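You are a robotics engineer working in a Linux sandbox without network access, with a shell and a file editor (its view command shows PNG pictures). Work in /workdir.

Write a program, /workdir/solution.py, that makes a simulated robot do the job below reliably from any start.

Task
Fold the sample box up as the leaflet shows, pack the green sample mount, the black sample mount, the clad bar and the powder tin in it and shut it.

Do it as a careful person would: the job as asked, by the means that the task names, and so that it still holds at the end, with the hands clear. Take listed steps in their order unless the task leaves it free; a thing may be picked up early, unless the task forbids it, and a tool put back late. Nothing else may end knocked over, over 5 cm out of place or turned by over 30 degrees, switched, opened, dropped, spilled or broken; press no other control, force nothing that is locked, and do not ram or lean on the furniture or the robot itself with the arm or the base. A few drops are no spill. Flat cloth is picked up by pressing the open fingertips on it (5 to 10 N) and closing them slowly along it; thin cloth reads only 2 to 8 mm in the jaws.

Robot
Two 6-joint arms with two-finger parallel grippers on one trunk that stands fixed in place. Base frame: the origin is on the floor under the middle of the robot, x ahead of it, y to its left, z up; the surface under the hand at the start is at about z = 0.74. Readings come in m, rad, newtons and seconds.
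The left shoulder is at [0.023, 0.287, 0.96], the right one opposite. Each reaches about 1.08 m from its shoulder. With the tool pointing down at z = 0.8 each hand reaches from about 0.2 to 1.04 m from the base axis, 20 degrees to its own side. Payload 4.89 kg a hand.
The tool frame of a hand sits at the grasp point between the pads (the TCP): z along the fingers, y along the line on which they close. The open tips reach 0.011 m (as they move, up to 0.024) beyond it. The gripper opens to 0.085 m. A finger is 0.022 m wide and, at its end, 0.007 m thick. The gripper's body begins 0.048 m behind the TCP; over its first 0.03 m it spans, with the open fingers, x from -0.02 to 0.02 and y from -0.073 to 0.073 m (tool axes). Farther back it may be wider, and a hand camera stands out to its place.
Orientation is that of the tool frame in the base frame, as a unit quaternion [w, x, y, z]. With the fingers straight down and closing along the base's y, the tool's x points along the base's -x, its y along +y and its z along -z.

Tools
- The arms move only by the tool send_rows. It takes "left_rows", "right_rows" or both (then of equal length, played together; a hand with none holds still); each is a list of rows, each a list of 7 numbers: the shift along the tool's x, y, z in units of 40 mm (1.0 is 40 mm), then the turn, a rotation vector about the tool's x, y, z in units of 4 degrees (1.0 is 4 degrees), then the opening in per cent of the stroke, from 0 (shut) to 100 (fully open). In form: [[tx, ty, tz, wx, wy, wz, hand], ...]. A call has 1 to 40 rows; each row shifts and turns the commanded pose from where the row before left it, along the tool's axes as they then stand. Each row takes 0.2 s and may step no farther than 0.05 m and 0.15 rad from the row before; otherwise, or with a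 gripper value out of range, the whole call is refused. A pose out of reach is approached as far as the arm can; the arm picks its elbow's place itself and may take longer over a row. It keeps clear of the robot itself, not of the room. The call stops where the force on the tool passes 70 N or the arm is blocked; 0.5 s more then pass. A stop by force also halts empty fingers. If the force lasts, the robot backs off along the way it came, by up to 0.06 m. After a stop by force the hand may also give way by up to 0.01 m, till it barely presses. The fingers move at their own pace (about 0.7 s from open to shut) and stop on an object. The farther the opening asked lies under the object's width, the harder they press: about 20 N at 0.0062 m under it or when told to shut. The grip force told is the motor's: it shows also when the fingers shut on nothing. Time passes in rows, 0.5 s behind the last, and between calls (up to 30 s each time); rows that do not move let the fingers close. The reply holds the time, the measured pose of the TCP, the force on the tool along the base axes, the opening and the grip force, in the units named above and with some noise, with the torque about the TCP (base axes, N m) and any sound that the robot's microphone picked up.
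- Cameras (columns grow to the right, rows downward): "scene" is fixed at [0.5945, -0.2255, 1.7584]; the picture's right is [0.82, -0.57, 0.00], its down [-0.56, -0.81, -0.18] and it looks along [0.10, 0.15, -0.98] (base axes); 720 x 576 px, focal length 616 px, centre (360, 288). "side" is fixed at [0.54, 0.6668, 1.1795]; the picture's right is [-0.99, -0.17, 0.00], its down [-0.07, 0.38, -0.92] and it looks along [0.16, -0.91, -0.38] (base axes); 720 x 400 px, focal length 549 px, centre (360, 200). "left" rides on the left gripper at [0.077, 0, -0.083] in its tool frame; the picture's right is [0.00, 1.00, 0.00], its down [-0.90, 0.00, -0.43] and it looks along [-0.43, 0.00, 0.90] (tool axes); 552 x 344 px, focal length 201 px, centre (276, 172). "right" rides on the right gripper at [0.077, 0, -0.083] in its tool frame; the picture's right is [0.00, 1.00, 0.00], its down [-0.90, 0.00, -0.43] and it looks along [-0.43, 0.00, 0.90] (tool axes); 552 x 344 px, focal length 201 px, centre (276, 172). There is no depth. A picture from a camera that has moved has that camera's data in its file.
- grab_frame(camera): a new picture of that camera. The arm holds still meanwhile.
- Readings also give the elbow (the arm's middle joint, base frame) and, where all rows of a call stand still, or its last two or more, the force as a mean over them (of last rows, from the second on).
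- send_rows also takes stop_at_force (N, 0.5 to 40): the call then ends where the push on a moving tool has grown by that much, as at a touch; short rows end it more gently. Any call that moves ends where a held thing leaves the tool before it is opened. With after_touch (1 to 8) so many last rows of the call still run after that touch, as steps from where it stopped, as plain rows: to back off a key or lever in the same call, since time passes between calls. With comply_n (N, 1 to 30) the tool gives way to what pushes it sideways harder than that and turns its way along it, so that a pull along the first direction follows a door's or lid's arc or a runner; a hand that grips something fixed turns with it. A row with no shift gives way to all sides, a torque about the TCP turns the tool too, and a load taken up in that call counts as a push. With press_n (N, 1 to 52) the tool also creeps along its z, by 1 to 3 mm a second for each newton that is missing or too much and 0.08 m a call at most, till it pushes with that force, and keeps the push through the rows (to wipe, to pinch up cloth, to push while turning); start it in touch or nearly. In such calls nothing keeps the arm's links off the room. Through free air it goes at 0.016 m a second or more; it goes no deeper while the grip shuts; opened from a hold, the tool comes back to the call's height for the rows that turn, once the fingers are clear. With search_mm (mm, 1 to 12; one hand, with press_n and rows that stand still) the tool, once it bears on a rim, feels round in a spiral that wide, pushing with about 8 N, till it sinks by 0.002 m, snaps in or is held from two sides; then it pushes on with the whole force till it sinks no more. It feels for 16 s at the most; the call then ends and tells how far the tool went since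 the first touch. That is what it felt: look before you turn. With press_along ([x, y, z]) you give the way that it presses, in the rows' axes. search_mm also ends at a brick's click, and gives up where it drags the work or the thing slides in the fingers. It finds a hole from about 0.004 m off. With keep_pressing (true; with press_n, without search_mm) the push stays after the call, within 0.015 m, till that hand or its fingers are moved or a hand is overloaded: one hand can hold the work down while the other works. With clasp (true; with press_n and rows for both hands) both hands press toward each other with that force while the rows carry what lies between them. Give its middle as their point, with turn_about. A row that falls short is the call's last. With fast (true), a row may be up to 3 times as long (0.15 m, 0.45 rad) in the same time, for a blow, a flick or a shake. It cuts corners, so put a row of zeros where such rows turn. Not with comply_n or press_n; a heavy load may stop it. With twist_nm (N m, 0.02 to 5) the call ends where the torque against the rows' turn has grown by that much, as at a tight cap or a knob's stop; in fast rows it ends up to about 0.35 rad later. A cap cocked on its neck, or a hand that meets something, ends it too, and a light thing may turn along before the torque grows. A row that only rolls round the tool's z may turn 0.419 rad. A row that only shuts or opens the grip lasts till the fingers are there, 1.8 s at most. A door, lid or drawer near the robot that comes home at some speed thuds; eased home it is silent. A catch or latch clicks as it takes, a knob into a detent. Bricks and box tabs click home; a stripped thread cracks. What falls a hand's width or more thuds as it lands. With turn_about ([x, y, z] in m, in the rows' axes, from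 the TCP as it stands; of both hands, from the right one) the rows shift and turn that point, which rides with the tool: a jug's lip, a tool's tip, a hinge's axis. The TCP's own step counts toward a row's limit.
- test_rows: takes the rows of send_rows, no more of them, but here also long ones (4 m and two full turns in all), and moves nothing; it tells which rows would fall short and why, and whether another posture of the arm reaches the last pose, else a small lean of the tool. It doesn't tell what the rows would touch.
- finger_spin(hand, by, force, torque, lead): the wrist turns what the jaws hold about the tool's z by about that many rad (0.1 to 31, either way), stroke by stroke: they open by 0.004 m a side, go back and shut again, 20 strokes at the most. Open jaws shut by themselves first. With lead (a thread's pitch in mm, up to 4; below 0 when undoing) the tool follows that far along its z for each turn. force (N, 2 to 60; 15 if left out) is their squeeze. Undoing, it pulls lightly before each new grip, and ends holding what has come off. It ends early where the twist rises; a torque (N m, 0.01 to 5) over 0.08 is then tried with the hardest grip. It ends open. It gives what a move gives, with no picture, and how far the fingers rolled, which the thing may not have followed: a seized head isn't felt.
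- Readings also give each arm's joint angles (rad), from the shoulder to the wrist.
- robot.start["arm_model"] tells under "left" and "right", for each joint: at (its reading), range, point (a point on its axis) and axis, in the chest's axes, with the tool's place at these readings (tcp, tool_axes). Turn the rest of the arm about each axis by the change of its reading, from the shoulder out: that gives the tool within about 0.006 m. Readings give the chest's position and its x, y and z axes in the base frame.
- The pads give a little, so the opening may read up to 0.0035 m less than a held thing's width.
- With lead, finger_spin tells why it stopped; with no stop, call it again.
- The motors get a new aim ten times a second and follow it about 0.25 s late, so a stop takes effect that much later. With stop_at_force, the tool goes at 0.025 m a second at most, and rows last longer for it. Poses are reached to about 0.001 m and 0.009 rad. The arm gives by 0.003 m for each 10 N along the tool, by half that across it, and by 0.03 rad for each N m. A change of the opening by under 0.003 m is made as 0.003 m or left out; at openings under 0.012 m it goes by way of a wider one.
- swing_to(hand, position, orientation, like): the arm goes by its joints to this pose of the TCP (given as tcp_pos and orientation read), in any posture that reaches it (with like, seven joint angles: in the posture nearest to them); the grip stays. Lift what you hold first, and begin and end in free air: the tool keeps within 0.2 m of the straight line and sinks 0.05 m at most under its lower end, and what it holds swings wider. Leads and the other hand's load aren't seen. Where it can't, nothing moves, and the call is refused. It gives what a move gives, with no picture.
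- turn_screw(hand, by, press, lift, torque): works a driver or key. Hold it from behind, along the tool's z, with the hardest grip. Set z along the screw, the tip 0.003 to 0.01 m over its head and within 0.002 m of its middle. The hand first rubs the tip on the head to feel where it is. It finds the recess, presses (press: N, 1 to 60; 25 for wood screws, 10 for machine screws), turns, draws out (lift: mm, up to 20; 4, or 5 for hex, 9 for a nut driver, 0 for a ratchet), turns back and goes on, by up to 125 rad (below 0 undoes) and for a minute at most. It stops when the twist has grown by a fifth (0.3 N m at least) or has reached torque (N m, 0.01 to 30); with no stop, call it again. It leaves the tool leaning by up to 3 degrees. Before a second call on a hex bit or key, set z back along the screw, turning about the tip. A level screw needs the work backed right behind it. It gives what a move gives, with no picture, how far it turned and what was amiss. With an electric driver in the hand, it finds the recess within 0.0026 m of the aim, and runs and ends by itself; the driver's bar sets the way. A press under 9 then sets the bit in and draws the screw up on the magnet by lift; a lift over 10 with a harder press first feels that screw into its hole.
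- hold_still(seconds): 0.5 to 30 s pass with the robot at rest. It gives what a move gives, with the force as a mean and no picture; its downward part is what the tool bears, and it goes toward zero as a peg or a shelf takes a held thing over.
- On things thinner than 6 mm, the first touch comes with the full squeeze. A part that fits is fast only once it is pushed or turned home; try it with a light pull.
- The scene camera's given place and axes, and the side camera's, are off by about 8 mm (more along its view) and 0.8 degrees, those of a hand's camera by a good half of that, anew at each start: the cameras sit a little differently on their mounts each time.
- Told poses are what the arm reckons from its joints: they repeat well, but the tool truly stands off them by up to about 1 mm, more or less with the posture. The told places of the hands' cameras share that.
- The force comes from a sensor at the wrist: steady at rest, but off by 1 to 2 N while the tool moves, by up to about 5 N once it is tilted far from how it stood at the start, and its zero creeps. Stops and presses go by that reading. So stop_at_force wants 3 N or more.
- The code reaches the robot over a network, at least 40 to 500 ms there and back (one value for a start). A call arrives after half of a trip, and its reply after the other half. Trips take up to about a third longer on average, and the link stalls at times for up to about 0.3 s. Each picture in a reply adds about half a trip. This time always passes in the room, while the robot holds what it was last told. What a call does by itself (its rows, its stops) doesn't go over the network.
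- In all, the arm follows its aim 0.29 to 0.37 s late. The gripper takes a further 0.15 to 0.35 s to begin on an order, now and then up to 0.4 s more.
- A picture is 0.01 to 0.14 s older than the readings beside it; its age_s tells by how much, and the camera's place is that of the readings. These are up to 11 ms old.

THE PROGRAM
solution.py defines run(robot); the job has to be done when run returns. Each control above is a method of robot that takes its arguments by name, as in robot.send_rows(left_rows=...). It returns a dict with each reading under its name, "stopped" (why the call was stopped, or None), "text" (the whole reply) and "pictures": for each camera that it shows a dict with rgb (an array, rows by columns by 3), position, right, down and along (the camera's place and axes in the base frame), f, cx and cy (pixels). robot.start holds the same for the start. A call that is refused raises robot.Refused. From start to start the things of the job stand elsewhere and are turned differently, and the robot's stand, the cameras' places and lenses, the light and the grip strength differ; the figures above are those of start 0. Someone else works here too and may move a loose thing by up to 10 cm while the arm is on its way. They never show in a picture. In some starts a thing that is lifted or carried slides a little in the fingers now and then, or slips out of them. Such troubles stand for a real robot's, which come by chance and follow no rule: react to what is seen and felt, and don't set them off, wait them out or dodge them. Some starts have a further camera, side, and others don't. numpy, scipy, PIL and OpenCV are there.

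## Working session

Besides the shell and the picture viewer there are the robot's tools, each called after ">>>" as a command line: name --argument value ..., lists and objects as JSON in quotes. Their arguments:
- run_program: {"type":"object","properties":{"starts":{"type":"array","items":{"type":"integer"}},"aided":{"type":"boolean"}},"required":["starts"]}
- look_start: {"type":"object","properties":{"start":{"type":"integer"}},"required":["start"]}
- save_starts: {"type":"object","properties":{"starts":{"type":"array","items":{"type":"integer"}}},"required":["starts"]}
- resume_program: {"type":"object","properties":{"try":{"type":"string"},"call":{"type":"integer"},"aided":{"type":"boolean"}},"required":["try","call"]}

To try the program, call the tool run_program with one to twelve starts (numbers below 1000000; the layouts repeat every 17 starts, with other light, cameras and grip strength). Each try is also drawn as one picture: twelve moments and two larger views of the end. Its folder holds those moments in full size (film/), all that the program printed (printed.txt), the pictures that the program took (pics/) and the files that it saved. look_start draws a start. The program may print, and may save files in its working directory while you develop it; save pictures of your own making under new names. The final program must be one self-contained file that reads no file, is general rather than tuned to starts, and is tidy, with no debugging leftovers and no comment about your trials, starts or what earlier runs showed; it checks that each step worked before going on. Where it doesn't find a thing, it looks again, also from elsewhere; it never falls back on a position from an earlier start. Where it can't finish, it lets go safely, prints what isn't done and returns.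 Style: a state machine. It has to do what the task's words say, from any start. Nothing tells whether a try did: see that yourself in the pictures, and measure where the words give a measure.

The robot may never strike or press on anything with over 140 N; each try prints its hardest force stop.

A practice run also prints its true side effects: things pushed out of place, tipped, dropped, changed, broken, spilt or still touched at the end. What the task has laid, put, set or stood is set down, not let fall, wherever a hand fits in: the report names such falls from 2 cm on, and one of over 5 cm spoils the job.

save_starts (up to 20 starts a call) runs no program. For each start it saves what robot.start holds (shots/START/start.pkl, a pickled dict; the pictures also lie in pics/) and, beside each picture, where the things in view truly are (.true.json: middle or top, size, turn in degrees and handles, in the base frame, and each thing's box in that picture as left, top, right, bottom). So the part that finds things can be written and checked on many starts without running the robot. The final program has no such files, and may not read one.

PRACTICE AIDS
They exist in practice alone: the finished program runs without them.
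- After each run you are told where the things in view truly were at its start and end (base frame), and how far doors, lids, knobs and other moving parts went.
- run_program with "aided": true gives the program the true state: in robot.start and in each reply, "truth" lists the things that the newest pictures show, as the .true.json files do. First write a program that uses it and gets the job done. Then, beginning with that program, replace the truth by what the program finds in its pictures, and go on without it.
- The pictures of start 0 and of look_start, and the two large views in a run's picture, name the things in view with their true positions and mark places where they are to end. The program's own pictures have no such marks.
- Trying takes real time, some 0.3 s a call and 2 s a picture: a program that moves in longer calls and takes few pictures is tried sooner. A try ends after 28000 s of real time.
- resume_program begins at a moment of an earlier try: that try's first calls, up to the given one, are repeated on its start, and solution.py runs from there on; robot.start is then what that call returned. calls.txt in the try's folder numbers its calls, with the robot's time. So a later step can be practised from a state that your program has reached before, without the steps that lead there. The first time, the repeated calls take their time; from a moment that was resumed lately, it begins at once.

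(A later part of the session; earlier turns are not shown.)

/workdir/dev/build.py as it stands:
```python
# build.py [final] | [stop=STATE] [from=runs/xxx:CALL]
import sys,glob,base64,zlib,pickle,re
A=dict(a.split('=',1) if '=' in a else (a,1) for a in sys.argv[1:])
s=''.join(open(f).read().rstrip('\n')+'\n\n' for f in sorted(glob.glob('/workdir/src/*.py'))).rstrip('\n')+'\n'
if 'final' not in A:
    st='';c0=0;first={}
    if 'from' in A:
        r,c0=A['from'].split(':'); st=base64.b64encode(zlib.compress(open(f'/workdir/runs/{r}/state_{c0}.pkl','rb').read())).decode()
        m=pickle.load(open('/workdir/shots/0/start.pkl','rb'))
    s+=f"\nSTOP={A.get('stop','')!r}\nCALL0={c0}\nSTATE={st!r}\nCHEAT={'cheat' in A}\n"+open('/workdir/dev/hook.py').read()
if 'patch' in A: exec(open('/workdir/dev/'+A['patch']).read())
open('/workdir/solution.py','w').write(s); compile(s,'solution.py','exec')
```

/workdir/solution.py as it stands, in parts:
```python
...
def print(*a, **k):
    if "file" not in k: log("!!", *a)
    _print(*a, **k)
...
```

```bash
cd /workdir && sed -n 1,450p src/50_job.py
```

```text
# ---------------------------------------------------------------- the job

REST = {"left": Pose(vec(330, 400, 260), down(180)), "right": Pose(vec(310, -360, 260), down(180))}
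Hold = namedtuple("Hold", "hand x y camera lean toward force")
HOLD_FLOOR = {hand: Hold(hand, 35, 45 * s, 90 * s, 12, 90 * s, 48) for hand, s in SIDE.items()}
HOLD_FRONT = {hand: Hold(hand, -32, 40 * s, 135 * s, 22, 140 * s, 30) for hand, s in SIDE.items()}
HOLD_LID = Hold("left", 150, 40, 90, 15, 135, 48)

# A crease is made by bending a panel as far as `bend`; it then springs back to about `rest`.
Crease = namedtuple("Crease", "hand hold length bend rest least")
CREASES = {
    "right side": Crease("right", HOLD_FLOOR["left"], 39.5, 152, 90, 72),
    "left side": Crease("left", HOLD_FLOOR["right"], 39.5, 152, 90, 72),
    "right wing": Crease("right", HOLD_LID, 31.3, 70, 39, 27),
}

# A panel of the lid is pinched at a point, by fingers that come from a heading on the flat blank.
# It is then led through stages: the angles of the back wall, the lid and the panel, and a wait.
Bend = namedtuple("Bend", "hand panel point come stages")
BENDS = {
    "back wall": Bend("right", "right wing", (160, -102), -60, [
        (93, 0, 68, 7), (52, 0, 68, 0), (45, 50, 68, 5), (48, 27, 64, 0)]),
    "right wing": Bend("right", "right wing", (221, -105), -30, [(49, 27, 124, 7), (49, 27, 66, 0)]),
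    "left wing": Bend("left", "left wing", (221, 105), 30, [(49, 27, 124, 7), (49, 27, 66, 0)]),
    "flap": Bend("right", "flap", (274, -28), -26, [(42, -6, 124, 7), (42, 12, 68, 0)]),
}
ROLLED = {"front wall": 53.0, "wall top": 58.0, "inner wall": 28.0}
LOCKED = {"front wall": 89.0, "wall top": 88.0, "inner wall": 93.0}
AJAR = {"back wall": 87.0, "lid": 80.0, "flap": 80.0, "left wing": 88.0, "right wing": 88.0}
SPRUNG = {"back wall": 52.0, "lid": 45.0, "flap": 98.0, "left wing": 66.0, "right wing": 66.0}
RECOVER = ("recover",)


def ears(side):
    return [side + " back ear", side + " front ear"]


def on_lid(back, lid, along, inward):
    """The x and z of a point that lies along the lid and inward of it, in box coordinates."""
    return (76.5 + 39 * cos(back) + along * cos(back + lid) - inward * sin(back + lid),
            1.5 + 39 * sin(back) + along * sin(back + lid) + inward * cos(back + lid))


class Job:
    """The state machine. Each state acts and looks; what is then known decides on the next state."""

    TRIES = {"place": 14, "pack": 7, "find_items": 8, "lock_front": 5}

    def __init__(self, robot):
        self.hands = Hands(robot)
        self.errors = {camera: np.zeros(6) for camera in (*HANDS, "scene")}
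        self.box = self.table = self.clutter = self.fixtures = None
        self.holding = self.carrying = self.unconfirmed = None
        self.folds = dict(FLAT)
        self.guesses = [{}]
        self.items = {}
        self.done = set()
        self.visits = Counter()

    def run(self):
        state = self.next_state()
        while state and self.visits[state] < self.TRIES.get(state[0], 4):
            self.visits[state] += 1
            try:
                getattr(self, state[0])(*state[1:])
                state = self.next_state()
            except (Trouble, self.hands.robot.Refused) as trouble:
                print(f"{' '.join(state)}: {trouble}")
                if state != RECOVER:
                    state, self.visits[RECOVER] = RECOVER, 0
        self.withdraw()
        if state:
            print(f"Gave up at '{' '.join(state)}'. Not done: {', '.join(self.left_to_do())}.")
        else:
            print("The box is folded, packed and shut.")

    def next_state(self):
        if self.table is None:
            return ("survey",)
        if "shut" in self.done:
            return None
        if self.missing():
            return ("find_items",)
        state = self.next_fold() or next((("pack", name) for name in ITEMS if not self.packed(name)), ("shut",))
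        if state == ("shut",) and self.folds["flap"] < 80 and self.slope() < 110 and self.visits["squeeze_flap",] < 3:
            state = ("squeeze_flap",)
        if any(map(self.in_box, ITEMS)):
            return state
        if state[0] != "pack":
            room = self.room_needed()
            for name, place in self.items.items():
                if room.distance(item_points(name, place)).min() < 4 and self.visits["park", name] < 4:
                    return ("park", name)
        return state if self.well_placed(state) else ("place", *state)

    def next_fold(self):
        def creased(name):
            return self.folds[name] >= CREASES[name].least

        if "lock" not in self.done:
            for side in ("right", "left"):
                if not creased(side + " side") and max(self.folds[ear] for ear in ears(side)) < 45:
                    return ("crease", side + " side")
            for side in ("left", "right"):
                if side not in self.done:
                    return ("turn_ears", side)
            return ("lock_front",) if self.folds["wall top"] > 35 else ("roll_front",)
        if any(map(self.in_box, ITEMS)):
            return None
        if self.slope() < 25:
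            return ("bend", "back wall") if creased("right wing") else ("crease", "right wing")
        for name in ("right wing", "left wing", "flap"):
            if name not in self.done or self.folds[name] < 50:
                return ("bend", name if self.slope() > 60 else "back wall")
        return ("bend", "flap") if self.slope() > 66 and self.visits["bend", "flap"] < 3 else None

    def slope(self):
        """The lid's angle to the table: 0 when it lies flat, 180 when it is shut."""
        return self.folds["back wall"] + self.folds["lid"]

    def station(self, state):
        at_edge, near = stations(self.table)
        return near if "lock" in self.done and state[0] not in ("pack", "shut") else at_edge

    def is_flat(self):
        return max(self.folds.values()) < 30

    def well_placed(self, state):
        """Whether the box is near enough its station. Only the flat blank can be turned."""
        goal = self.station(state)
        off = vec(self.box.x - goal.x, self.box.y - goal.y, wrap(self.box.yaw - goal.yaw) * self.is_flat())
        strict = self.is_flat() and self.visits[("place", *state)] < 10
        return (np.abs(off) < ((10, 20, 6) if strict else (15, 32, 10))).all()

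    def room_needed(self):
        works = stations(self.table)
        return room_needed(self.box, self.folds, strokes(self.box, works[0]), works)

    def missing(self):
        return [name for name in ITEMS if name not in self.items]

    def in_box(self, name):
        return "lock" in self.done and name in self.items \
            and (np.abs(self.box.from_table(self.items[name].origin)[:2]) < (74, 90)).all()

    def packed(self, name):
        return name in self.done and self.in_box(name)

    def left_to_do(self):
        folding = ["folding the box"] if self.table is None or self.next_fold() else []
        return folding + [f"packing the {name}" for name in ITEMS if not self.packed(name)] + ["shutting the box"]

    # ------------------------------------------------------------ looking

    def view(self, camera):
        picture = self.hands.picture(camera)
        return View(camera, picture, self.errors[camera], np.vstack([self.hands.balls(hand) for hand in HANDS]))

    def expect(self, folds, *mishaps):
        """Notes what the next moves should make of these folds, and what else they might."""
        self.guesses = [folds, *mishaps, {name: self.folds[name] for name in folds}]
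        self.folds.update(folds)

    def look(self, *hands):
        """Finds the box near its last place, and measures the folds that may have changed."""
        views = [self.view(camera) for camera in (*hands, "scene")]
        fit = self.measure(views, self.box)
        if fit.match < 0.6:
            fit = best([fit, self.measure(views, self.box_in(views[-1]).place)])
        if fit.match < 0.5 or fit.doubt > 1.0:
            raise Trouble("the box is not as expected")
        self.box_moved(fit.place)
        self.folds = fit.folds
        self.guesses = [{name: fit.folds[name] for name in ("back wall", "lid") if fit.folds[name] > 25}]
        return views[-1]

    def box_in(self, scene):
        """How the scene shows the box, which may have been pushed or moved."""
        fits = []
        for guess in self.guesses:
            folds = {**self.folds, **guess}
            found = search_box(scene, folds, self.box, 150, self.box.yaw + np.arange(-60, 61, 3))
            places = [Place(x, y, found.yaw) for x, y, _ in spots_round(found, 12, 12)] if found else []
            fits += [fit_box([scene], place, folds, list(guess)) for place in [self.box] + places]
        return best(fits)

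    def measure(self, views, place):
        """The best fit that comes of the guesses; a good one ends the search."""
        fits = []
        for guess in self.guesses:
            fits.append(fit_folds(views, place, {**self.folds, **guess}, list(guess)))
            if fits[-1].match > 0.68:
                break
        return best(fits)

    def box_moved(self, place):
        for name in list(filter(self.in_box, ITEMS)):
            x, y, _ = place.to_table(self.box.from_table(self.items[name].origin))
            self.items[name] = Place(x, y, self.items[name].yaw + place.yaw - self.box.yaw)
        self.box = place

    def look_for_items(self, view, names):
        """Searches the view for these items, wherever nothing else is known to stand."""
        front, wall, line = self.table
        spots = table_grid(4, 0, (front, front + 500), (wall, min(line + 250, 450))).reshape(-1, 3)
        if self.fixtures:
            spots = spots[self.fixtures.distance(spots) > 8]
        for name, place in self.items.items():
            if name not in names:
                spots = spots[np.linalg.norm(spots - place.origin, axis=1) > 28]
        found = ItemFinder(view, self.box, self.folds).search(names, spots)
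        self.items.update(found)
        self.done -= set(found)
        return not self.missing()

    def map_table(self, scene):
        """Checks where the items are, looks for those that have gone, and maps what else stands about."""
        finder, lost = ItemFinder(scene, self.box, self.folds), self.missing()
        for name, place in list(self.items.items()):
            found = finder.near(name, place)
            if found and not self.packed(name):
                self.items[name] = found
            elif not found and finder.shows(name, place):
                lost.append(name)
                if not self.packed(name):
                    del self.items[name]
        if lost:
            self.look_for_items(scene, lost)
        self.clutter = find_clutter(scene, self.table, self.box, self.folds, self.items)
        if self.fixtures is None and not self.missing():
            self.fixtures = self.clutter

    def survey(self):
        """Finds the flat blank, learns from it how the cameras sit, and maps the table."""
        self.hands.travel(240, **REST)
        scene = self.view("scene")
        place = search_box(scene, FLAT)
        if place is None:
            place = self.search_with_hands(lambda view: search_box(view, FLAT))
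        self.box = fit_box([scene], place, FLAT).place
        middle = Place(*self.box.to_table((60, 0, 0))[:2], (self.box.yaw + 90) % 180 - 90 + 10 * self.visits["survey",] - 10)
        spots = {"right": [((-40, -40, 130), down(-90, 8, 180)), ((-110, 0, 140), down(180, 5))],
                 "left": [((-70, 60, 140), down(90, 15, 135)), ((-130, 10, 140), down(180, 15, 135))]}
        views = [scene]
        for hand in spots:
            for point, axes in spots[hand]:
                self.hands.travel(130, **{hand: tip_pose(middle, point, axes)})
                views.append(self.view(hand))
            self.hands.travel(180, **{hand: REST[hand]})
        places = [search_box(view, FLAT, self.box, 80, self.box.yaw + np.arange(-4, 5, 2)) for view in views]
        if None in places:
            raise Trouble("a camera does not show the blank")
        box, errors, sound = calibrate(views, places)
        if not sound:
            raise Trouble("the cameras do not agree on the blank")
        self.box, self.errors = box, errors
        scene = self.view("scene")
        self.table = find_table(scene, box)
        if self.table is None:
            raise Trouble("the table's edges are not in sight")
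        self.map_table(scene)

    def search_with_hands(self, find):
        """Looks over the table with the hands' cameras until `find` finds something."""
        front = self.table.front if self.table else 480
        for hand, spots in (("left", [(60, 60), (60, -120)]), ("right", [(60, -380), (220, -380), (60, -220)])):
            for x, y in spots:
                self.hands.travel(200, **{hand: tip_pose(TABLE, (front + x, y, 200), down(180, 10))})
                found = find(self.view(hand))
                if found:
                    break
            self.hands.travel(200, **{hand: REST[hand]})
            if found:
                return found
        raise Trouble("nothing found")

    def overview(self):
        self.let_go(to_rest=True)
        self.map_table(self.look())

    def find_items(self):
        self.overview()
        if self.missing():
            self.search_with_hands(lambda view: self.look_for_items(view, self.missing()))
            self.clutter = find_clutter(self.view("scene"), self.table, self.box, self.folds, self.items)

    # ------------------------------------------------------------ holding and moving the box

    def at(self, point, axes, opening=0.0, edge=(0, 0, 0), step=40.0):
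        return tip_pose(self.box, point, axes, opening, edge)._replace(step=step)

    def headroom(self):
        """A height at which fingertips pass over the box."""
        return max(70.0, folded_rims(self.box, self.folds)[0][:, 2].max() + 20)

    def let_go(self, to_rest=False):
        """Takes both hands off the box, each to its own side."""
        self.holding = None
        height = max(self.headroom(), 175 * to_rest)
        x, y, _ = self.box.to_table(PIVOT)
        aside = {hand: tip_pose(TABLE, (min(x, 680), max(y + 200 * s, self.table.wall + 210), height + 20), down(180))
                 for hand, s in SIDE.items()}
        self.hands.travel(height, **(REST if to_rest else aside))

    def hold(self, hold):
        """Pins the box to the table with one hand's shut fingers."""
        if self.holding == hold:
            return
        self.let_go()
        axes = down(hold.camera, hold.lean, hold.toward)
        self.hands.travel(self.headroom(), **{hold.hand: self.at((hold.x, hold.y, 60), axes)})
        self.look(*HANDS)
        self.hands.move(hold.hand, self.at((hold.x, hold.y, 60), axes))
        self.hands.lower(**{hold.hand: self.at((hold.x, hold.y, 9), axes)})
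        self.hands.press(hold.hand, hold.force)
        self.hands.press(hold.hand, hold.force, self.hands.force(hold.hand) * (0.4, 0.4, 0))
        if self.hands.force(hold.hand)[2] < 0.7 * hold.force or self.hands.tip(hold.hand)[2] > 10:
            raise Trouble("the box is not pinned down")
        self.holding = hold

    def place(self, *next_state):
        """One stroke that slides the box toward its station: with two hands while it is flat."""
        goal = strokes(self.box, self.station(next_state))[0]
        self.let_go()
        if self.is_flat():
            fingers = drag_grips(self.box, goal, self.table, self.hands.arms)
        else:
            fingers = {"left": (vec(20, 0, 0), down(120, 15))}
        self.hands.travel(self.headroom(), **{
            hand: self.at(point + 60 * Z, axes) for hand, (point, axes) in fingers.items()})
        self.look(*fingers)
        self.hands.move_both({hand: [self.at(point + z * Z, axes) for z in (60, 40)]
                              for hand, (point, axes) in fingers.items()})
        self.hands.lower(**{hand: self.at(point + 11 * Z, axes) for hand, (point, axes) in fingers.items()})
        for hand in fingers:
            if not self.hands.feel(hand, -12 * Z):
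                raise Trouble("no card under the finger")
        way = between(self.box, goal, 16)
        self.hands.move_both({hand: [carried(raised(self.hands.aim[hand], -5), self.box, place)._replace(step=8)
                                     for place in [self.box] + way] for hand in fingers})
        self.box_moved(way[12])
        self.hands.move_both({hand: slow(4, raised(self.hands.aim[hand], 16)) for hand in fingers})
        self.let_go()
        self.box_moved(self.box_in(self.view("scene")).place)
        self.look(*HANDS)

    # ------------------------------------------------------------ folding

    def hover(self, hand, pose):
        """Brings the hand over its work and looks at the box from there."""
        self.hands.travel(self.headroom(), **{hand: pose})
        before = self.box
        self.look(*HANDS)
        if np.linalg.norm(self.box.origin - before.origin) > 12 or abs(wrap(self.box.yaw - before.yaw)) > 8:
            raise Trouble("the box has moved")
        self.hands.take_aim(hand, loaded=False)

    def feel_edge(self, hand, edge, way, expected):
        """Feels inward for a cut edge of the card; tells how far outside `expected` it lies."""
        off = 6.0
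        for _ in range(3):
            touched = self.hands.feel(hand, -(off + 6) * self.box.axes @ way)
            off = (self.box.from_table(self.hands.tip(hand, edge)) - expected) @ way
            if off < 2.5:
                break
        if touched and abs(off) < 3.5:
            return off
        raise Trouble("the card's edge is not where it was seen")

    def crease(self, name):
        """Lifts a panel by its edge, gets under it, and bends it over far enough to stay up."""
        crease, hands = CREASES[name], self.hands
        hand, length, way = crease.hand, crease.length, PANELS[name].way
        hinge, axes, grip, before = PANELS[name].hinge * (1, 1, 0), down(bearing(way)), length - 7, self.folds[name]

        def at(out, z, step):
            return self.at(hinge + way * out + Z * z, axes, 0, BACK_EDGE, step)

        def arc(angles, radius, step):
            return [at(radius * cos(a) + 1.3 * sin(a), 1.5 + radius * sin(a) - 1.3 * cos(a), step) for a in angles]

        self.hold(crease.hold)
        self.hover(hand, at(length + 6, 60, 40))
        self.expect({name: crease.rest, **{ear: -19.0 for ear in PANELS if PANELS[ear].parent == name}})
        hands.move(hand, at(length + 6, 40, 20))
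        hands.lower(**{hand: at(length + 6, 6, 5)})
        if not hands.feel(hand, -10 * Z) or abs(hands.tip(hand)[2]) > 2.8:
            raise Trouble("no bare table beside the " + name)
        hinge[2] = hands.tip(hand)[2]
        hands.move(hand, at(length + 6, 4, 5))
        hands.take_aim(hand, loaded=False)
        hands.move(hand, at(length + 6, 1.1 if before < 12 else 0.3, 3))
        if before < 12:
            hinge += way * self.feel_edge(hand, BACK_EDGE, way, hinge + way * length)
            hands.move(hand, at(length, 0.3, 3), at(grip, 0.2, 3), *arc((8, 16, 24, 32, 40), grip, 3),
                       at(length + 4, 0.6 * length, 10), at(length + 4, 5, 10), at(length + 3, 0.3, 4))
        bend = min(crease.bend + 8 * (self.visits["crease", name] - 1) * (before > crease.rest / 2), 172)
        hands.move(hand, at(grip + 2, 0.3, 3), *arc((10, 20, 30, *np.linspace(45, min(bend, 90), 4)), grip, 3))
        if hands.tip(hand)[2] < grip - 7:
            raise Trouble("the finger is caught under the " + name)
        if bend < 110:
            hands.wait(7)
            hands.move(hand, at(length + 2, grip, 8), at(length + 2, 60, 20))
        else:
            height = 1.5 + length * sin(bend) - 1.5 * cos(bend)
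            hands.move(hand, *arc([110], grip, 5), *arc([125], grip + 1, 5), *arc([138], grip + 3, 5),
                       at(-length - 1, height + 1, 3), at(-length - 1, height - 2, 3))
            hands.wait(3)
            hands.shift(hand, Z * np.clip(1.3 * (hinge[2] + height - hands.tip(hand)[2]), -5, 5))
            hands.wait(4)
            hands.move(hand, at(6 - length, length + 8, 8), at(6 - length, 65, 20))
        self.hover(hand, at(length - 10, 70, 40))

    def turn_ears(self, hand):
        """Swings the two ears of one side in across the box, then sets the side upright again."""
        s, hands = SIDE[hand], self.hands
        axes, side, before = down(90 * s), hand + " side", dict(self.folds)

        def at(end, angle, gap=0.0, z=20.0, step=10.0):
            along, across = vec(end * cos(angle), -s * sin(angle), 0), vec(end * sin(angle), s * cos(angle), 0)
            off = CARD / 2 + gap + 7 * abs(across[0]) + 11 * abs(across[1])
            return self.at(vec(73 * end, 91.5 * s, z) + 33 * along + off * across, axes, step=step)

        self.hold(HOLD_FLOOR[OTHER[hand]])
        self.hover(hand, self.at((0, 120 * s, 70), axes))
        self.expect(dict.fromkeys([side, *ears(hand)], 90.0))
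        for ear, end in zip(ears(hand), (1, -1)):
            if before[ear] < 68:
                start = np.clip(before[ear] - 26, -60, -35) if before[ear] < 40 else before[ear] - 30
                hands.move(hand, at(end, start, 12, 65, 40))
                hands.lower(**{hand: at(end, start, 12)})
                hands.move(hand, *[at(end, angle) for angle in np.linspace(start + 5, 157, 14)])
                hands.wait(5)
                hands.move(hand, *[at(end, angle, step=15) for angle in (130, 100, 70)], at(end, 70, z=65, step=20))
        hands.move(hand, *[self.at((0, y * s, z), axes, 0, BACK_EDGE, step) for y, z, step in (
            (107.5, 65, 40), (107.5, 30, 15), (89.3, 31.5, 4), (107.5, 30, 10), (107.5, 65, 20))])
        self.hover(hand, self.at((0, 110 * s, 80), axes))
        if min(self.folds[name] for name in [side, *ears(hand)]) >= 68:
            self.done.add(hand)

    def roll_front(self):
        """Lifts the front strip, which overhangs the table, and rolls it over the ears."""
        hands, axes, hinge = self.hands, down(180), vec(-76.5, 0, 0)

        def at(x, z, step):
            return self.at(hinge + vec(x + 76.5, 0, z), axes, 0, BACK_EDGE, step)

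        self.hold(HOLD_FLOOR["left"])
        self.hover("right", at(-166, 70, 40))
```

```bash
cd /workdir && sed -n 451,900p src/50_job.py
```

```text
        flat = self.folds["front wall"] < 8
        self.expect(ROLLED)
        hands.move("right", at(-166, 30, 20))
        hands.lower(right=at(-166, -6, 5))
        if flat:
            hinge -= X * self.feel_edge("right", BACK_EDGE, -X, hinge - 83 * X)
        lift = [at(-76.5 - 79 * cos(a), 79 * sin(a) - max(6, 1 + a / 10), 3.5) for a in range(0, 101, 10)]
        roll = [at(x, z, 5) for x, z in ((-52, 65), (-42, 59), (-34, 53), (-30, 46), (-28, 40), (-28, 34),
                                         (-28, 28), (-30, 22), (-32, 17), (-32, 11))]
        hands.move("right", *lift, *roll)
        hands.wait(5)
        hands.move("right", at(-24, 45, 10), at(-50, 70, 10), at(-100, 90, 10))
        self.hover("right", at(-100, 100, 40))

    def straddle(self, front, back, step=4.0, y=0.0):
        """The right hand across a fold, its two fingertips at these x and z."""
        span, (x, z) = vec(*back) - front, (vec(*back) + front) / 2
        return self.at((x, y, z), down(-90, bearing(span), 180), np.linalg.norm(span), step=step)

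    def swing_inner_wall(self):
        """Pinches the inner wall toward the front wall, lifting it until its tabs scrape past the floor."""
        hands, at = self.hands, self.straddle

        def follow(*tips):
            for outer, inner in tips:
                hands.insist({"right": [at(outer, inner)]})

        hands.move("right", at((-125, 80), (-70, 112), 40), at((-112, 28), (-57, 64), 15))
        follow(((-95, 28), (-44, 66)), ((-78, 28), (-36, 64)), ((-78, 28), (-50, 59)), ((-78, 28), (-49, 46)),
               ((-78, 28), (-47, 37)))
        for _ in range(4):
            follow(((-79, 27), (-46, 29)), ((-79, 20), (-50, 21)), ((-79, 16), (-55, 16)), ((-78, 14), (-60, 14)))
            hands.insist({"right": [at((-73.1, 14), (-73, 14))] * 5})
            for _ in range(9):
                if hands.opening("right") < 10.5:
                    return
                hands.shift("right", 1.5 * Z)
            hands.grip("right", 30)
        raise Trouble("the inner wall does not come round")

    def lock_front(self):
        """Folds the inner wall down and pushes its tabs into the floor's slots until both click."""
        hands, at = self.hands, self.straddle
        self.hold(HOLD_FLOOR["left"])
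        self.hover("right", at((-125, 80), (-70, 112), 40))
        if self.folds["front wall"] > 75:
            hands.move("right", at((-88, 70), (-58, 70), 40))
        else:
            hands.clicks = 0
            self.expect(ROLLED)
            self.swing_inner_wall()
            hands.grip("right", 30)
        self.expect(LOCKED)
        hands.move("right", at((-88, 13), (-58, 13), 10))
        hands.take_aim("right", loaded=False)
        hands.insist({"right": [at((-73.1, 13), (-73, 13))] * 6})
        while hands.clicks < 2 and hands.force("right")[2] < 34 and hands.aim["right"].point[2] > 18:
            hands.shift("right", -1.5 * Z)
        hands.grip("right", 30)
        hands.move("right", at((-88, 70), (-58, 70), 15))
        hands.move("right", *[self.at((-72, 0, 70), down(-90))] * 3, self.at((-72, 0, 48), down(-90), step=10))
        hands.press("right", 25)
        hands.move("right", self.at((-72, 0, 70), down(-90), step=10))
        if hands.clicks >= 2:
            self.expect({"front wall": LOCKED["front wall"]})
        self.hover("right", self.at((-40, -20, 90), down(-90)))
        if self.folds["front wall"] > 78 and (hands.clicks >= 2 or self.visits["lock_front",] >= 4):
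            self.done.add("lock")

    def bend(self, name):
        """Pinches a panel of the lid and leads the back wall, the lid and that panel through their stages."""
        hands, (hand, panel, point, come, stages) = self.hands, BENDS[name]
        hinges = ("back wall", "lid", panel)

        def at(angles, opening=0.0, off=0.0, step=8.0):
            axes, shift = panel_frames(self.box, {**self.folds, **dict(zip(hinges, angles))})[panel]
            along, across = -heading(come), -SIDE[hand] * Z
            tool = axes @ np.stack([np.cross(across, along), across, along], 1)
            tcp = vec(*point, CARD / 2) - along * (off + tip_length(opening))
            return Pose(shift + axes @ tcp, tool, opening, step)

        def found():
            back, lid, angle = (self.folds[hinge] for hinge in hinges)
            return vec(back, lid, max(angle, stages[0][2]) if name == "back wall" else angle)

        self.hold(HOLD_FRONT[OTHER[hand]])
        self.hover(hand, at(found(), 42, 48, 40))
        angles = found()
        self.expect(dict(zip(hinges, stages[-1])))
        hands.move(hand, at(angles, 42, 35, 20), at(angles, 42, 7), at(angles, 20, 2), at(angles))
        hands.grip(hand, 0)
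        if not 1.2 < hands.opening(hand) < 6:
            raise Trouble(f"the {panel} is not between the fingers")
        for *stage, seconds in stages:
            if hands.move(hand, *map(at, np.linspace(angles, stage, 9)[1:])):
                raise Trouble(f"the {panel} slipped from the fingers")
            if seconds:
                hands.wait(seconds)
            angles = stage
        hands.insist({hand: [at(angles, 36, 3)] * 4})
        hands.insist({hand: [at(angles, 36, 48, 12)]})
        self.done.add(name)
        self.let_go()
        self.look(*HANDS)

    # ------------------------------------------------------------ moving the items

    def ground(self, place):
        """The height at which an item stands there: on the card or on the table."""
        lying = [outline for outline in folded_outlines(self.box, self.folds) if outline[:, 2].max() < 8]
        return CARD * any(inside(outline, place.origin) for outline in lying)

    def surroundings(self, name):
        others = {other: place for other, place in self.items.items() if other != name}
        return Surroundings(self.hands.arms, self.table, self.clutter, self.box, self.folds, others)

    def parking_spot(self, name):
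        """The nearest spot of bare table that is out of the way and easy for a hand to get at."""
        front, wall, line = self.table
        spots = table_grid(8, 0, (front + 45, min(front + 450, 860)), (wall + 185, min(line, 150) + 120)).reshape(-1, 3)
        room = np.minimum(self.room_needed().distance(spots) - ITEMS[name].length / 2 + 35, self.clutter.distance(spots) - 15)
        for other, place in self.items.items():
            if other != name:
                room = np.minimum(room, np.linalg.norm(spots - place.origin, axis=1) - 35)
        far = np.linalg.norm(spots - self.items[name].origin, axis=1)
        return spots[np.argmin(far + 30 * np.maximum(50 - room, 0))]

    def park(self, name):
        """Sets an item down where it is out of the way."""
        self.overview()
        if name not in self.items:
            return
        place, spot = self.items[name], self.parking_spot(name)
        goal = Place(spot[0], spot[1], place.yaw)
        grasp = self.surroundings(name).choose([
            (grasp, grasp.hand, [grasp_pose(grasp, spot, lift, 18) for spot in (place, goal) for lift in (0, 75)],
             grasp_cost(grasp, place, self.box)) for grasp in grasps(name, (0, 12, -12, 24, -24, 34, -34))])
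        if grasp is None:
            self.draw_out(name)
        else:
            self.carry(name, grasp, [goal])

    def draw_out(self, name):
        """Slides an item that no grasp fits into the open, with shut fingertips pressed on its top."""
        hands, item, place, around = self.hands, ITEMS[name], self.items[name], self.surroundings(name)
        top, options = Z * (self.ground(place) + item.height), []
        for toward, hand, side in product(range(0, 360, 30), HANDS, (1, -1)):
            pull, pose = 70 * heading(toward), tip_pose(place._replace(yaw=0), top, down(toward + 90 * side, 45, toward),
                                                        0, (0, 7 * side, 0))
            room = around.table_room(place.origin + np.outer((0.4, 0.7, 1), pull))
            if room.min() > item.length / 2 + 3:
                poses = [raised(pose, 60), pose, pose._replace(point=pose.point + pull)]
                options.append(((hand, pose, pull), hand, poses, -room[-1] / 4))
        choice = around.choose(options)
        if choice is None:
            raise Trouble("no way to get at the " + name)
        hand, pose, pull = choice
        found = self.approach(name, hand, raised(pose, 60))
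        if found:
            hands.lower(**{hand: pose._replace(point=pose.point + found.origin - place.origin + 7 * Z)})
            if not hands.feel(hand, -12 * Z):
                raise Trouble(f"the {name} is not under the fingers")
            hands.shift(hand, -2 * Z)
            hands.shift(hand, pull, 6)
            self.items[name] = Place(*(found.origin + pull)[:2], found.yaw)
            hands.shift(hand, 50 * Z, 10)

    def slot(self, name):
        """The item's own place in the box or, if that is taken, the nearest free one."""
        item = ITEMS[name]
        spots = table_grid(2, 0, (-64 + item.width / 2, 69 - item.width / 2),
                           (-76 + item.length / 2, 77 - item.length / 2)).reshape(-1, 3)
        cost = np.linalg.norm(spots[:, :2] - item.slot, axis=1)
        rim = spots[:, None] + item_rim(item, 90)[0]
        for other, place in self.items.items():
            if other != name and self.in_box(other):
                taken = self.box.from_table(item_points(other, place)[:24])
                gap = np.linalg.norm(rim[:, :, None] - taken, axis=3).min((1, 2))
                cost += 100 * np.maximum(6 - gap, 0)
        return self.box.to_table(spots[np.argmin(cost)])

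    def pack(self, name):
        """Sets an item down on the box's floor."""
        self.overview()
        if name not in self.items or self.packed(name):
            return
        place, (x, y, _), options = self.items[name], self.slot(name), []
        gate = self.box.to_table((-10, np.copysign(205, self.box.from_table(place.origin)[1]), 0))
        gate, foot = (place.origin, CARD) if self.in_box(name) else (gate, 0.0)
        for grasp in grasps(name, [0]):
            for yaw in np.array((180, 90, 270)) - grasp.camera if ITEMS[name].is_round else (90, 270):
                way = [Place(gate[0], gate[1], place.yaw), Place(gate[0], gate[1], self.box.yaw + yaw),
                       Place(x, y, self.box.yaw + yaw)]
                poses = [grasp_pose(grasp, place, lift, 18) for lift in (foot, 75)] + [grasp_pose(grasp, way[-1], CARD, 9)]
                poses += [grasp_pose(grasp, spot, CARRY_HEIGHT) for spot in between(place, way[0], 2)]
                twist = abs(wrap(way[-1].yaw - place.yaw))
                options.append(((grasp, way), grasp.hand, poses, grasp_cost(grasp, place, self.box) + twist / 40))
        choice = self.surroundings(name).choose(options)
        if self.in_box(name) and (choice is None or self.visits["pack", name] > 4):
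            self.done.add(name)
        elif choice is None:
            self.park(name)
        else:
            self.carry(name, *choice)

    def approach(self, name, hand, pose):
        """Brings the hand over an item and tells where that is, or None if it has to be looked for again.

        An item that only the scene's camera finds, but twice in the same place, counts as being there.
        """
        planned = self.items[name]
        self.hands.travel(175, **{hand: pose})
        self.hands.take_aim(hand, loaded=False)
        place = ItemFinder(self.view(hand), self.box, self.folds).near(name, planned)
        if place:
            turned = (not ITEMS[name].is_round) * ((place.yaw - planned.yaw + 90) % 180 - 90)
            return place._replace(yaw=planned.yaw + turned)
        if self.unconfirmed and np.linalg.norm(self.unconfirmed.origin - planned.origin) < 5:
            return planned
        self.unconfirmed = planned
        return None

    def carry(self, name, grasp, way):
        """Takes the item, carries it low by way of these places, and sets it down by touch."""
        hands, hand = self.hands, grasp.hand
        place = self.approach(name, hand, grasp_pose(grasp, self.items[name], 75, 18))
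        if place is None:
            return
        hands.move(hand, grasp_pose(grasp, place, 35, 18)._replace(step=20))
        hands.lower(**{hand: grasp_pose(grasp, place, self.ground(place), 18)})
        hands.grip(hand, grasp.width - 10, 5)
        if not -5 < hands.opening(hand) - grasp.width < 3:
            raise Trouble(f"the {name} is not between the fingers")
        self.carrying = (hand, grasp_pose(grasp, place, self.ground(place), -10), grasp.width)
        poses = [grasp_pose(grasp, spot, CARRY_HEIGHT, -10)._replace(step=20) for spot in [place] + way]
        if hands.move(hand, *poses) or hands.opening(hand) < grasp.width - 6:
            self.carrying = None
            del self.items[name]
            raise Trouble(f"the {name} slipped out of the fingers")
        self.set_down(grasp_pose(grasp, way[-1], self.ground(way[-1]), -10))
        self.items[name] = way[-1]
        if self.in_box(name):
            self.done.add(name)
        hands.shift(hand, 60 * Z, 20)

    def set_down(self, pose):
        """Lowers the held item until it stands, and opens the fingers."""
        hand, _, width = self.carrying
        if self.hands.move(hand, raised(pose, 14)._replace(step=5), stop_at_force=5) == "touch":
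            raise Trouble("the item came down on something")
        self.hands.feel(hand, -18 * Z, 3.5)
        self.hands.grip(hand, width + 9)
        self.carrying = None

    # ------------------------------------------------------------ shutting

    def on_lid_corner(self, back, lid, along, tilt, y, over=0.0, lean=30.0, opening=44.0, step=8.0):
        """The right hand with one finger on the lid and the other, if open, beside the right wing."""
        axes = turn(Y, tilt) @ down(180, lean, -90)
        edge = (11 * np.clip((180 - back - lid - tilt) / 5, -1, 1), opening / 2, 0)
        x, z = on_lid(back, lid, along + edge[0], -CARD / 2)
        return self.at(vec(x, y, z) + over * axes[:, 2], axes, opening, edge, step)

    def at_left_wing(self, lid, y, step):
        x, z = on_lid(90, lid, 112, 22)
        return self.at((x, y, z), turn(Y, 0.7 * (90 - lid)) @ down(90, 25), 0, BACK_EDGE, step)

    def at_front_wall(self, x, z, step=40.0, y=45.0):
        return self.at((x, y, z), down(180, 20), 0, BACK_EDGE, step)

    def hold_front_wall(self, right):
        """Pins the box by its front wall with the left hand, and brings the right to this pose."""
        self.hands.travel(self.headroom(), left=self.at_front_wall(-71, 52, y=58), right=right)
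        self.hands.press("left", 14)
        if not 34 < self.hands.tip("left")[2] < 45:
            raise Trouble("the front wall is not under the finger")

    def squeeze_flap(self):
        """Tips the lid forward and squeezes the flap against it, so that the flap stays square."""
        hands = self.hands

        def over(back, lid, behind, above, step):
            x, z = vec(*on_lid(back, lid, 143, 0)) + (behind, above)
            return self.straddle((x - 84, z), (x, z), step, -40)

        def at(flap, slack=0.0, back=90.0, roll=0.0):
            """The fingers roll on the lid and on the flap's edge; sliding, they would buckle the lid."""
            behind, across = vec(-50, -CARD / 2, 0), heading(12 + 0.43 * flap + roll)
            span = min((32 * heading(flap) - behind) @ across + slack, 84)
            tips = behind + span * across, behind
            return self.straddle(*(on_lid(back, 25, 143 + u, w) for u, w, _ in tips), 4, -40)

        self.let_go()
        self.look(*HANDS)
        back, lid = self.folds["back wall"], self.folds["lid"]
        self.hold_front_wall(over(back, lid, 16, 55, 40))
        self.expect({"back wall": 48.0, "lid": 23.0, "flap": 98.0})
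        forward = [over(angle, lid, 2, -18, 8) for angle in np.linspace(back, 85 - lid, 4)]
        hands.insist({"right": [over(back, lid, 16, -18, 15), *forward, at(65, 40, 68, 15), at(65, 20)]})
        for flap in range(65, 170, 20):
            hands.insist({"right": [at(flap)] * 2})
        hands.wait(7)
        hands.insist({"right": [at(flap, 10) for flap in (165, 145, 125, 105, 85)]})
        hands.insist({"right": [over(70, 20, 2, -18, 8), over(45, 18, 10, -18, 8), over(45, 18, 10, 60, 15)]})
        self.let_go()
        self.look(*HANDS)

    def lower_lid(self):
        """Brings the lid over and steers its wings inside the sides."""
        hands, corner, wing = self.hands, self.on_lid_corner, self.at_left_wing
        behind, aside = down(180, 30, -90), self.at((-80, 135, 110), down(120, 20))
        way = [self.at((250, -80, 130), behind, 44), corner(38, 0, 130, 10, -65, 22, step=20)]
        way += [corner(*angles, -65, over) for *angles, over in (
            (50, 0, 130, 12, 22), (65, 0, 130, 15, 22), (80, 0, 112, 25, 0), (90, 5, 96, 35, 0),
            (90, 20, 96, 45, 0), (90, 34, 102, 45, 0))]

        def steer(lid, slack=0.0):
            hands.insist({"left": [wing(lid - 2, 83 + slack, 5)],
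                          "right": [corner(90, lid, 110, min(45, 90 - lid), -45 - slack, step=5)]})

        self.hold_front_wall(self.at((250, -90, 160), behind, 44))
        self.expect(AJAR, SPRUNG)
        hands.move("right", *way[:2])
        hands.insist({"right": [*way[2:], corner(90, 44, 110, 45, -65)]})
        hands.wait(5)
        hands.insist({"right": [corner(90, 34, 110, 45, -65)]})
        hands.shift("left", self.box.axes @ (-10, 10, 25))
        hands.take_aim("left", loaded=False)
        hands.move("left", aside, wing(32, 115, 40), wing(32, 103, 4))
        for lid in (34, 44, 51, 58, 65, 72):
            steer(lid)
            if np.linalg.norm(hands.force("right")) > 13:
                steer(34)
                steer(34, 25)
                hands.move("left", aside)
                hands.insist({"right": way[::-1]})
                raise Trouble("a wing of the lid is caught")
        hands.insist({"left": [wing(70, 110, 5)], "right": [corner(90, 72, 110, 18, -45, lean=0, step=5)]})
        hands.move("left", self.at((-60, 125, 90), down(130, 20)))

    def shut(self):
        """Lowers the lid, steers the flap inside the front wall, and presses the lid home."""
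        hands, front = self.hands, self.at_front_wall

        def on_top(lid, step):
            return self.on_lid_corner(90, lid, 110, max(0, 90 - lid), -45, lean=0, opening=0, step=step)

        self.overview()
        if not all(map(self.packed, ITEMS)):
            return
        self.let_go()
        self.look(*HANDS)
        if self.slope() < 140:
            self.lower_lid()
        else:
            self.expect(AJAR, SPRUNG)
            hands.travel(self.headroom(), left=front(-110, 90), right=on_top(55, 40))
        hands.move_both({"left": [front(-110, 75), front(-95, 51)], "right": [on_top(72, 8)]})
        hands.move("left", front(-64, 51, 3))
        hands.move("right", on_top(80, 3))
        hands.move("left", front(-90, 56, 8))
        hands.move("right", on_top(85, 4), on_top(90, 4), on_top(93, 4), stop_at_force=15)
        is_home = hands.tip("right")[2] < 41
        hands.wait(7 if is_home else 0.5)
        hands.shift("right", 12 * Z, 4)
        self.let_go()
        self.look(*HANDS)
        if is_home and 176 < self.slope() < 188 and min(self.folds[name] for name in AJAR) > 45:
            self.done.add("shut")

    # ------------------------------------------------------------ when something goes wrong

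    def free_hands(self):
        """Puts back what a hand carries, and lifts both hands off whatever they touch."""
        hands = self.hands
        if self.carrying:
            hand, origin, _ = self.carrying
            hands.take_aim(hand)
            hands.move(hand, hands.aim[hand]._replace(point=vec(*hands.aim[hand].point[:2], origin.point[2] + CARRY_HEIGHT)),
                       raised(origin, CARRY_HEIGHT)._replace(step=20))
            self.set_down(origin)
        for hand in HANDS:
            hands.take_aim(hand)
            if hands.opening(hand) > 1.2:
                hands.grip(hand, min(hands.opening(hand) + 14, STROKE))
            hands.insist({hand: slow(6, raised(hands.aim[hand], max(0, 60 - hands.tip(hand)[2])))})
        self.holding = None

    def recover(self):
        """Takes the hands away and finds out afresh how the box and the items lie."""
        self.free_hands()
        self.hands.travel(200, **REST)
        if self.table is None:
            return
        scene = self.view("scene")
        place, self.folds, *_ = self.box_in(scene)
        self.box_moved(place)
        self.let_go()
        if self.visits[RECOVER] > 1:
            free = AJAR if "lock" in self.done else ["left side", "right side", *ears("left"), *ears("right"), *ROLLED]
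            self.guesses.append({name: self.folds[name] for name in free})
        self.look(*HANDS)
        self.map_table(scene)

    def withdraw(self):
        try:
            self.free_hands()
            self.hands.travel(200, **REST)
        except (Trouble, self.hands.robot.Refused) as trouble:
            print(f"The hands could not be taken all the way back: {trouble}")


def run(robot):
    Job(robot).run()
```

```bash
cd /workdir && python3 dev/build.py final && awk 'length>120{print FILENAME":"FNR": "length}' src/*.py; python3 - <<'E'
import ast,re,collections
s=open('/workdir/solution.py').read()
t=ast.parse(s)
defs=[]
for n in ast.walk(t):
    if isinstance(n,(ast.FunctionDef,ast.ClassDef)): defs.append(n.name)
for n in t.body:
    if isinstance(n,ast.Assign):
        for x in ast.walk(n.targets[0]):
            if isinstance(x,ast.Name): defs.append(x.id)
    if isinstance(n,(ast.Import,ast.ImportFrom)):
        defs+= [a.asname or a.name for a in n.names]
for d in defs:
    if len(re.findall(r'\b'+re.escape(d)+r'\b',s))<2: print('unused',d)
# unused locals / args
for f in ast.walk(t):
    if isinstance(f,ast.FunctionDef):
        st=set();ld=set()
        for n in ast.walk(f):
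            if isinstance(n,ast.Name):
                (st if isinstance(n.ctx,ast.Store) else ld).add(n.id)
        for a in f.args.args: st.add(a.arg)
        u=st-ld-{'_','self'}
        if u: print(f.name,f.lineno,u)
# attributes
for a in set(re.findall(r'self\.(\w+)',s)):
    if len(re.findall(r'\b'+a+r'\b',s))<2: print('attr',a)
E
cat dev/dry.py | head -60; cat dev/sub.py
```

```text
src/50_job.py:242: 125
src/50_job.py:571: 126
src/50_job.py:598: 121
src/50_job.py:644: 123
src/50_job.py:829: 125
exec(open('/workdir/dev/v.py').read())
import inspect
class Mock:
    class Refused(Exception): pass
    def __init__(s,i):
        s.start=FakeStart(i).start; H=Hands(s); s.P=dict(H.aim); s.arms=H.arms; s.F={h:0 for h in HANDS}; s.t=0; s.worst={}; s.q={h:s.arms[h].zero for h in HANDS}; s.B={h:H.balls(h) for h in HANDS}
    def give(s,h): a=s.P[h].axes; return a@(Hands.GIVE*(a.T@(Z*s.F[h])))
    def note(s,k,v):
        key=(s.job.state,k); s.worst[key]=min(s.worst.get(key,1e9),v)
    def rep(s,stop=None):
        r={'stopped':stop,'text':'heard: click, click','clock':s.t}; fn=[f.function for f in inspect.stack(0)[:9]]
        for h in HANDS:
            p=s.P[h]; x,y,z,w=Rotation.from_matrix(p.axes).as_quat(); o=p.opening+(10 if 'carry' in fn else 3 if 'bend' in fn else 0)
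            r.update({h+'_tcp_pos':(p.point+s.give(h)+TABLE_TOP)/1000,h+'_orientation':[w,x,y,z],h+'_opening':o/1000,h+'_contact_force':[0,0,s.F[h]]})
        return r
    def hold_still(s,seconds): s.t+=seconds+.5; return s.rep()
    def send_rows(s,left_rows=None,right_rows=None,**k):
        R={h:r for h,r in (('left',left_rows),('right',right_rows)) if r}; n=len(list(R.values())[0]); feel='feel' in [f.function for f in inspect.stack(0)[:6]]
        for j in range(n):
            for h in R:
                r=np.array(R[h][j])*(0.5 if feel else 1); p=s.P[h]; assert np.linalg.norm(r[:3])*40<=50 and np.linalg.norm(r[3:6])*4<=8.59
                s.P[h]=Pose(p.point+p.axes@r[:3]*40,p.axes@Rotation.from_rotvec(np.radians(r[3:6]*4)).as_matrix(),R[h][j][6]*STROKE/100)
                g=s.give(h); s.F[h]=k.get('press_n',0)
                if s.F[h]: s.P[h]=s.P[h]._replace(point=s.P[h].point+g-s.give(h))
            if j%3==0 or j==n-1:
                for h in R:
                    p=s.P[h]._replace(point=s.P[h].point+s.give(h)); q=s.arms[h].solve(p); s.note('elbow '+h[0],-1 if q is None else q[2])
                    if q is not None: s.B[h]=np.vstack([s.arms[h].balls(q),gripper_balls(p)])
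                a,b=s.B['left'],s.B['right']; D=(np.linalg.norm(a[:,None,:3]-b[None,:,:3],axis=2)-a[:,None,3]-b[None,:,3]); ii,jj=np.unravel_index(D.argmin(),D.shape)
                if D.min()<8 and 'V' in os.environ: print(s.job.state,round(D.min()),ii-len(a),jj-len(b),s.job.box.from_table(a[ii,:3]).round(),s.job.box.from_table(b[jj,:3]).round())
                s.note('arms',D.min())
                s.note('wall',(b[:,1]-b[:,3]).min()-s.wall)
                s.note('stand',(np.hypot(np.linalg.norm(a[:,:2]-s.stand,axis=1).clip(35)-35,(a[:,2]-153).clip(0))-a[:,3]).min())
        s.t+=0.2*n+0.8; return s.rep('changed' if feel else None)
class Dry(Job):
    def next_state(s):
        st=Job.next_state(s); s.state=st and ' '.join(st[:1] if st[0]=='place' else st).replace(' sample mount',''); s.trace.append(s.state); return st
    def survey(s):
        s.hands.travel(240,**REST); v=startview(s.i,'scene'); T=truth(s.i); s.box=trueplace(s.i); f=fit_box([v],search_box(v,FLAT,s.box,40,[s.box.yaw]),FLAT); v.eye+=s.box.origin-f.place.origin
        s.table=s.tb; s.items={n:Place(*from_base(T[n]['centre'])[:2],T[n]['yaw']*(n=='clad bar')) for n in ITEMS}
        s.clutter=find_clutter(v,s.table,s.box,FLAT,s.items)
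    def look(s,*a,**k): return [None]
    def view(s,c): return None
    def box_in(s,v): return Fit(s.goal,s.folds,1,0)
    def place(s,*n): s.goal=strokes(s.box,s.station(n))[0]; Job.place(s,*n)
    def hold_front_wall(s,r):
        try: Job.hold_front_wall(s,r)
        except Trouble: pass
    def shut(s): Job.shut(s); s.done.add('shut')
    def bend(s,n):
        Job.bend(s,n); s.folds.update({'back wall':35.,'lid':20.} if n=='flap' else {'back wall':46.,'lid':24.})
    def map_table(s,v): pass
    def look_for_items(s,*a): pass
    def carry(s,name,grasp,way,*a):
        s.trace.append('[%s %d %d %d>%d,%d]'%(grasp.hand[0],grasp.width,wrap(grasp.camera+s.items[name].yaw),grasp.lean,*way[-1][:2])); return Job.carry(s,name,grasp,way,*a)
ItemFinder.near=lambda s,n,p:p
ItemFinder.__init__=lambda s,*a:None
for i in map(int,sys.argv[1:]):
    m=Mock(i); j=m.job=Dry(m); j.i=i; j.trace=[]; c=from_base(truth(i)['outer cone']['centre']); m.stand=c[:2]; m.wall=c[1]-230-680; j.tb=Table(c[0]-230,m.wall,c[1]-230); t=time.time(); j.run()
    print(i,j.tb[:1],round(m.t),'s',round(time.time()-t),' '.join(x for x in j.trace if x and x.split()[0] not in ('survey','crease','turn_ears','roll_front','lock_front','pack','shut')))
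def sub(f,*pairs):
    f='/workdir/'+f; s=open(f).read()
    for a,b in zip(pairs[::2],pairs[1::2]):
        assert s.count(a)==1,(a,s.count(a)); s=s.replace(a,b)
    open(f,'w').write(s)
```

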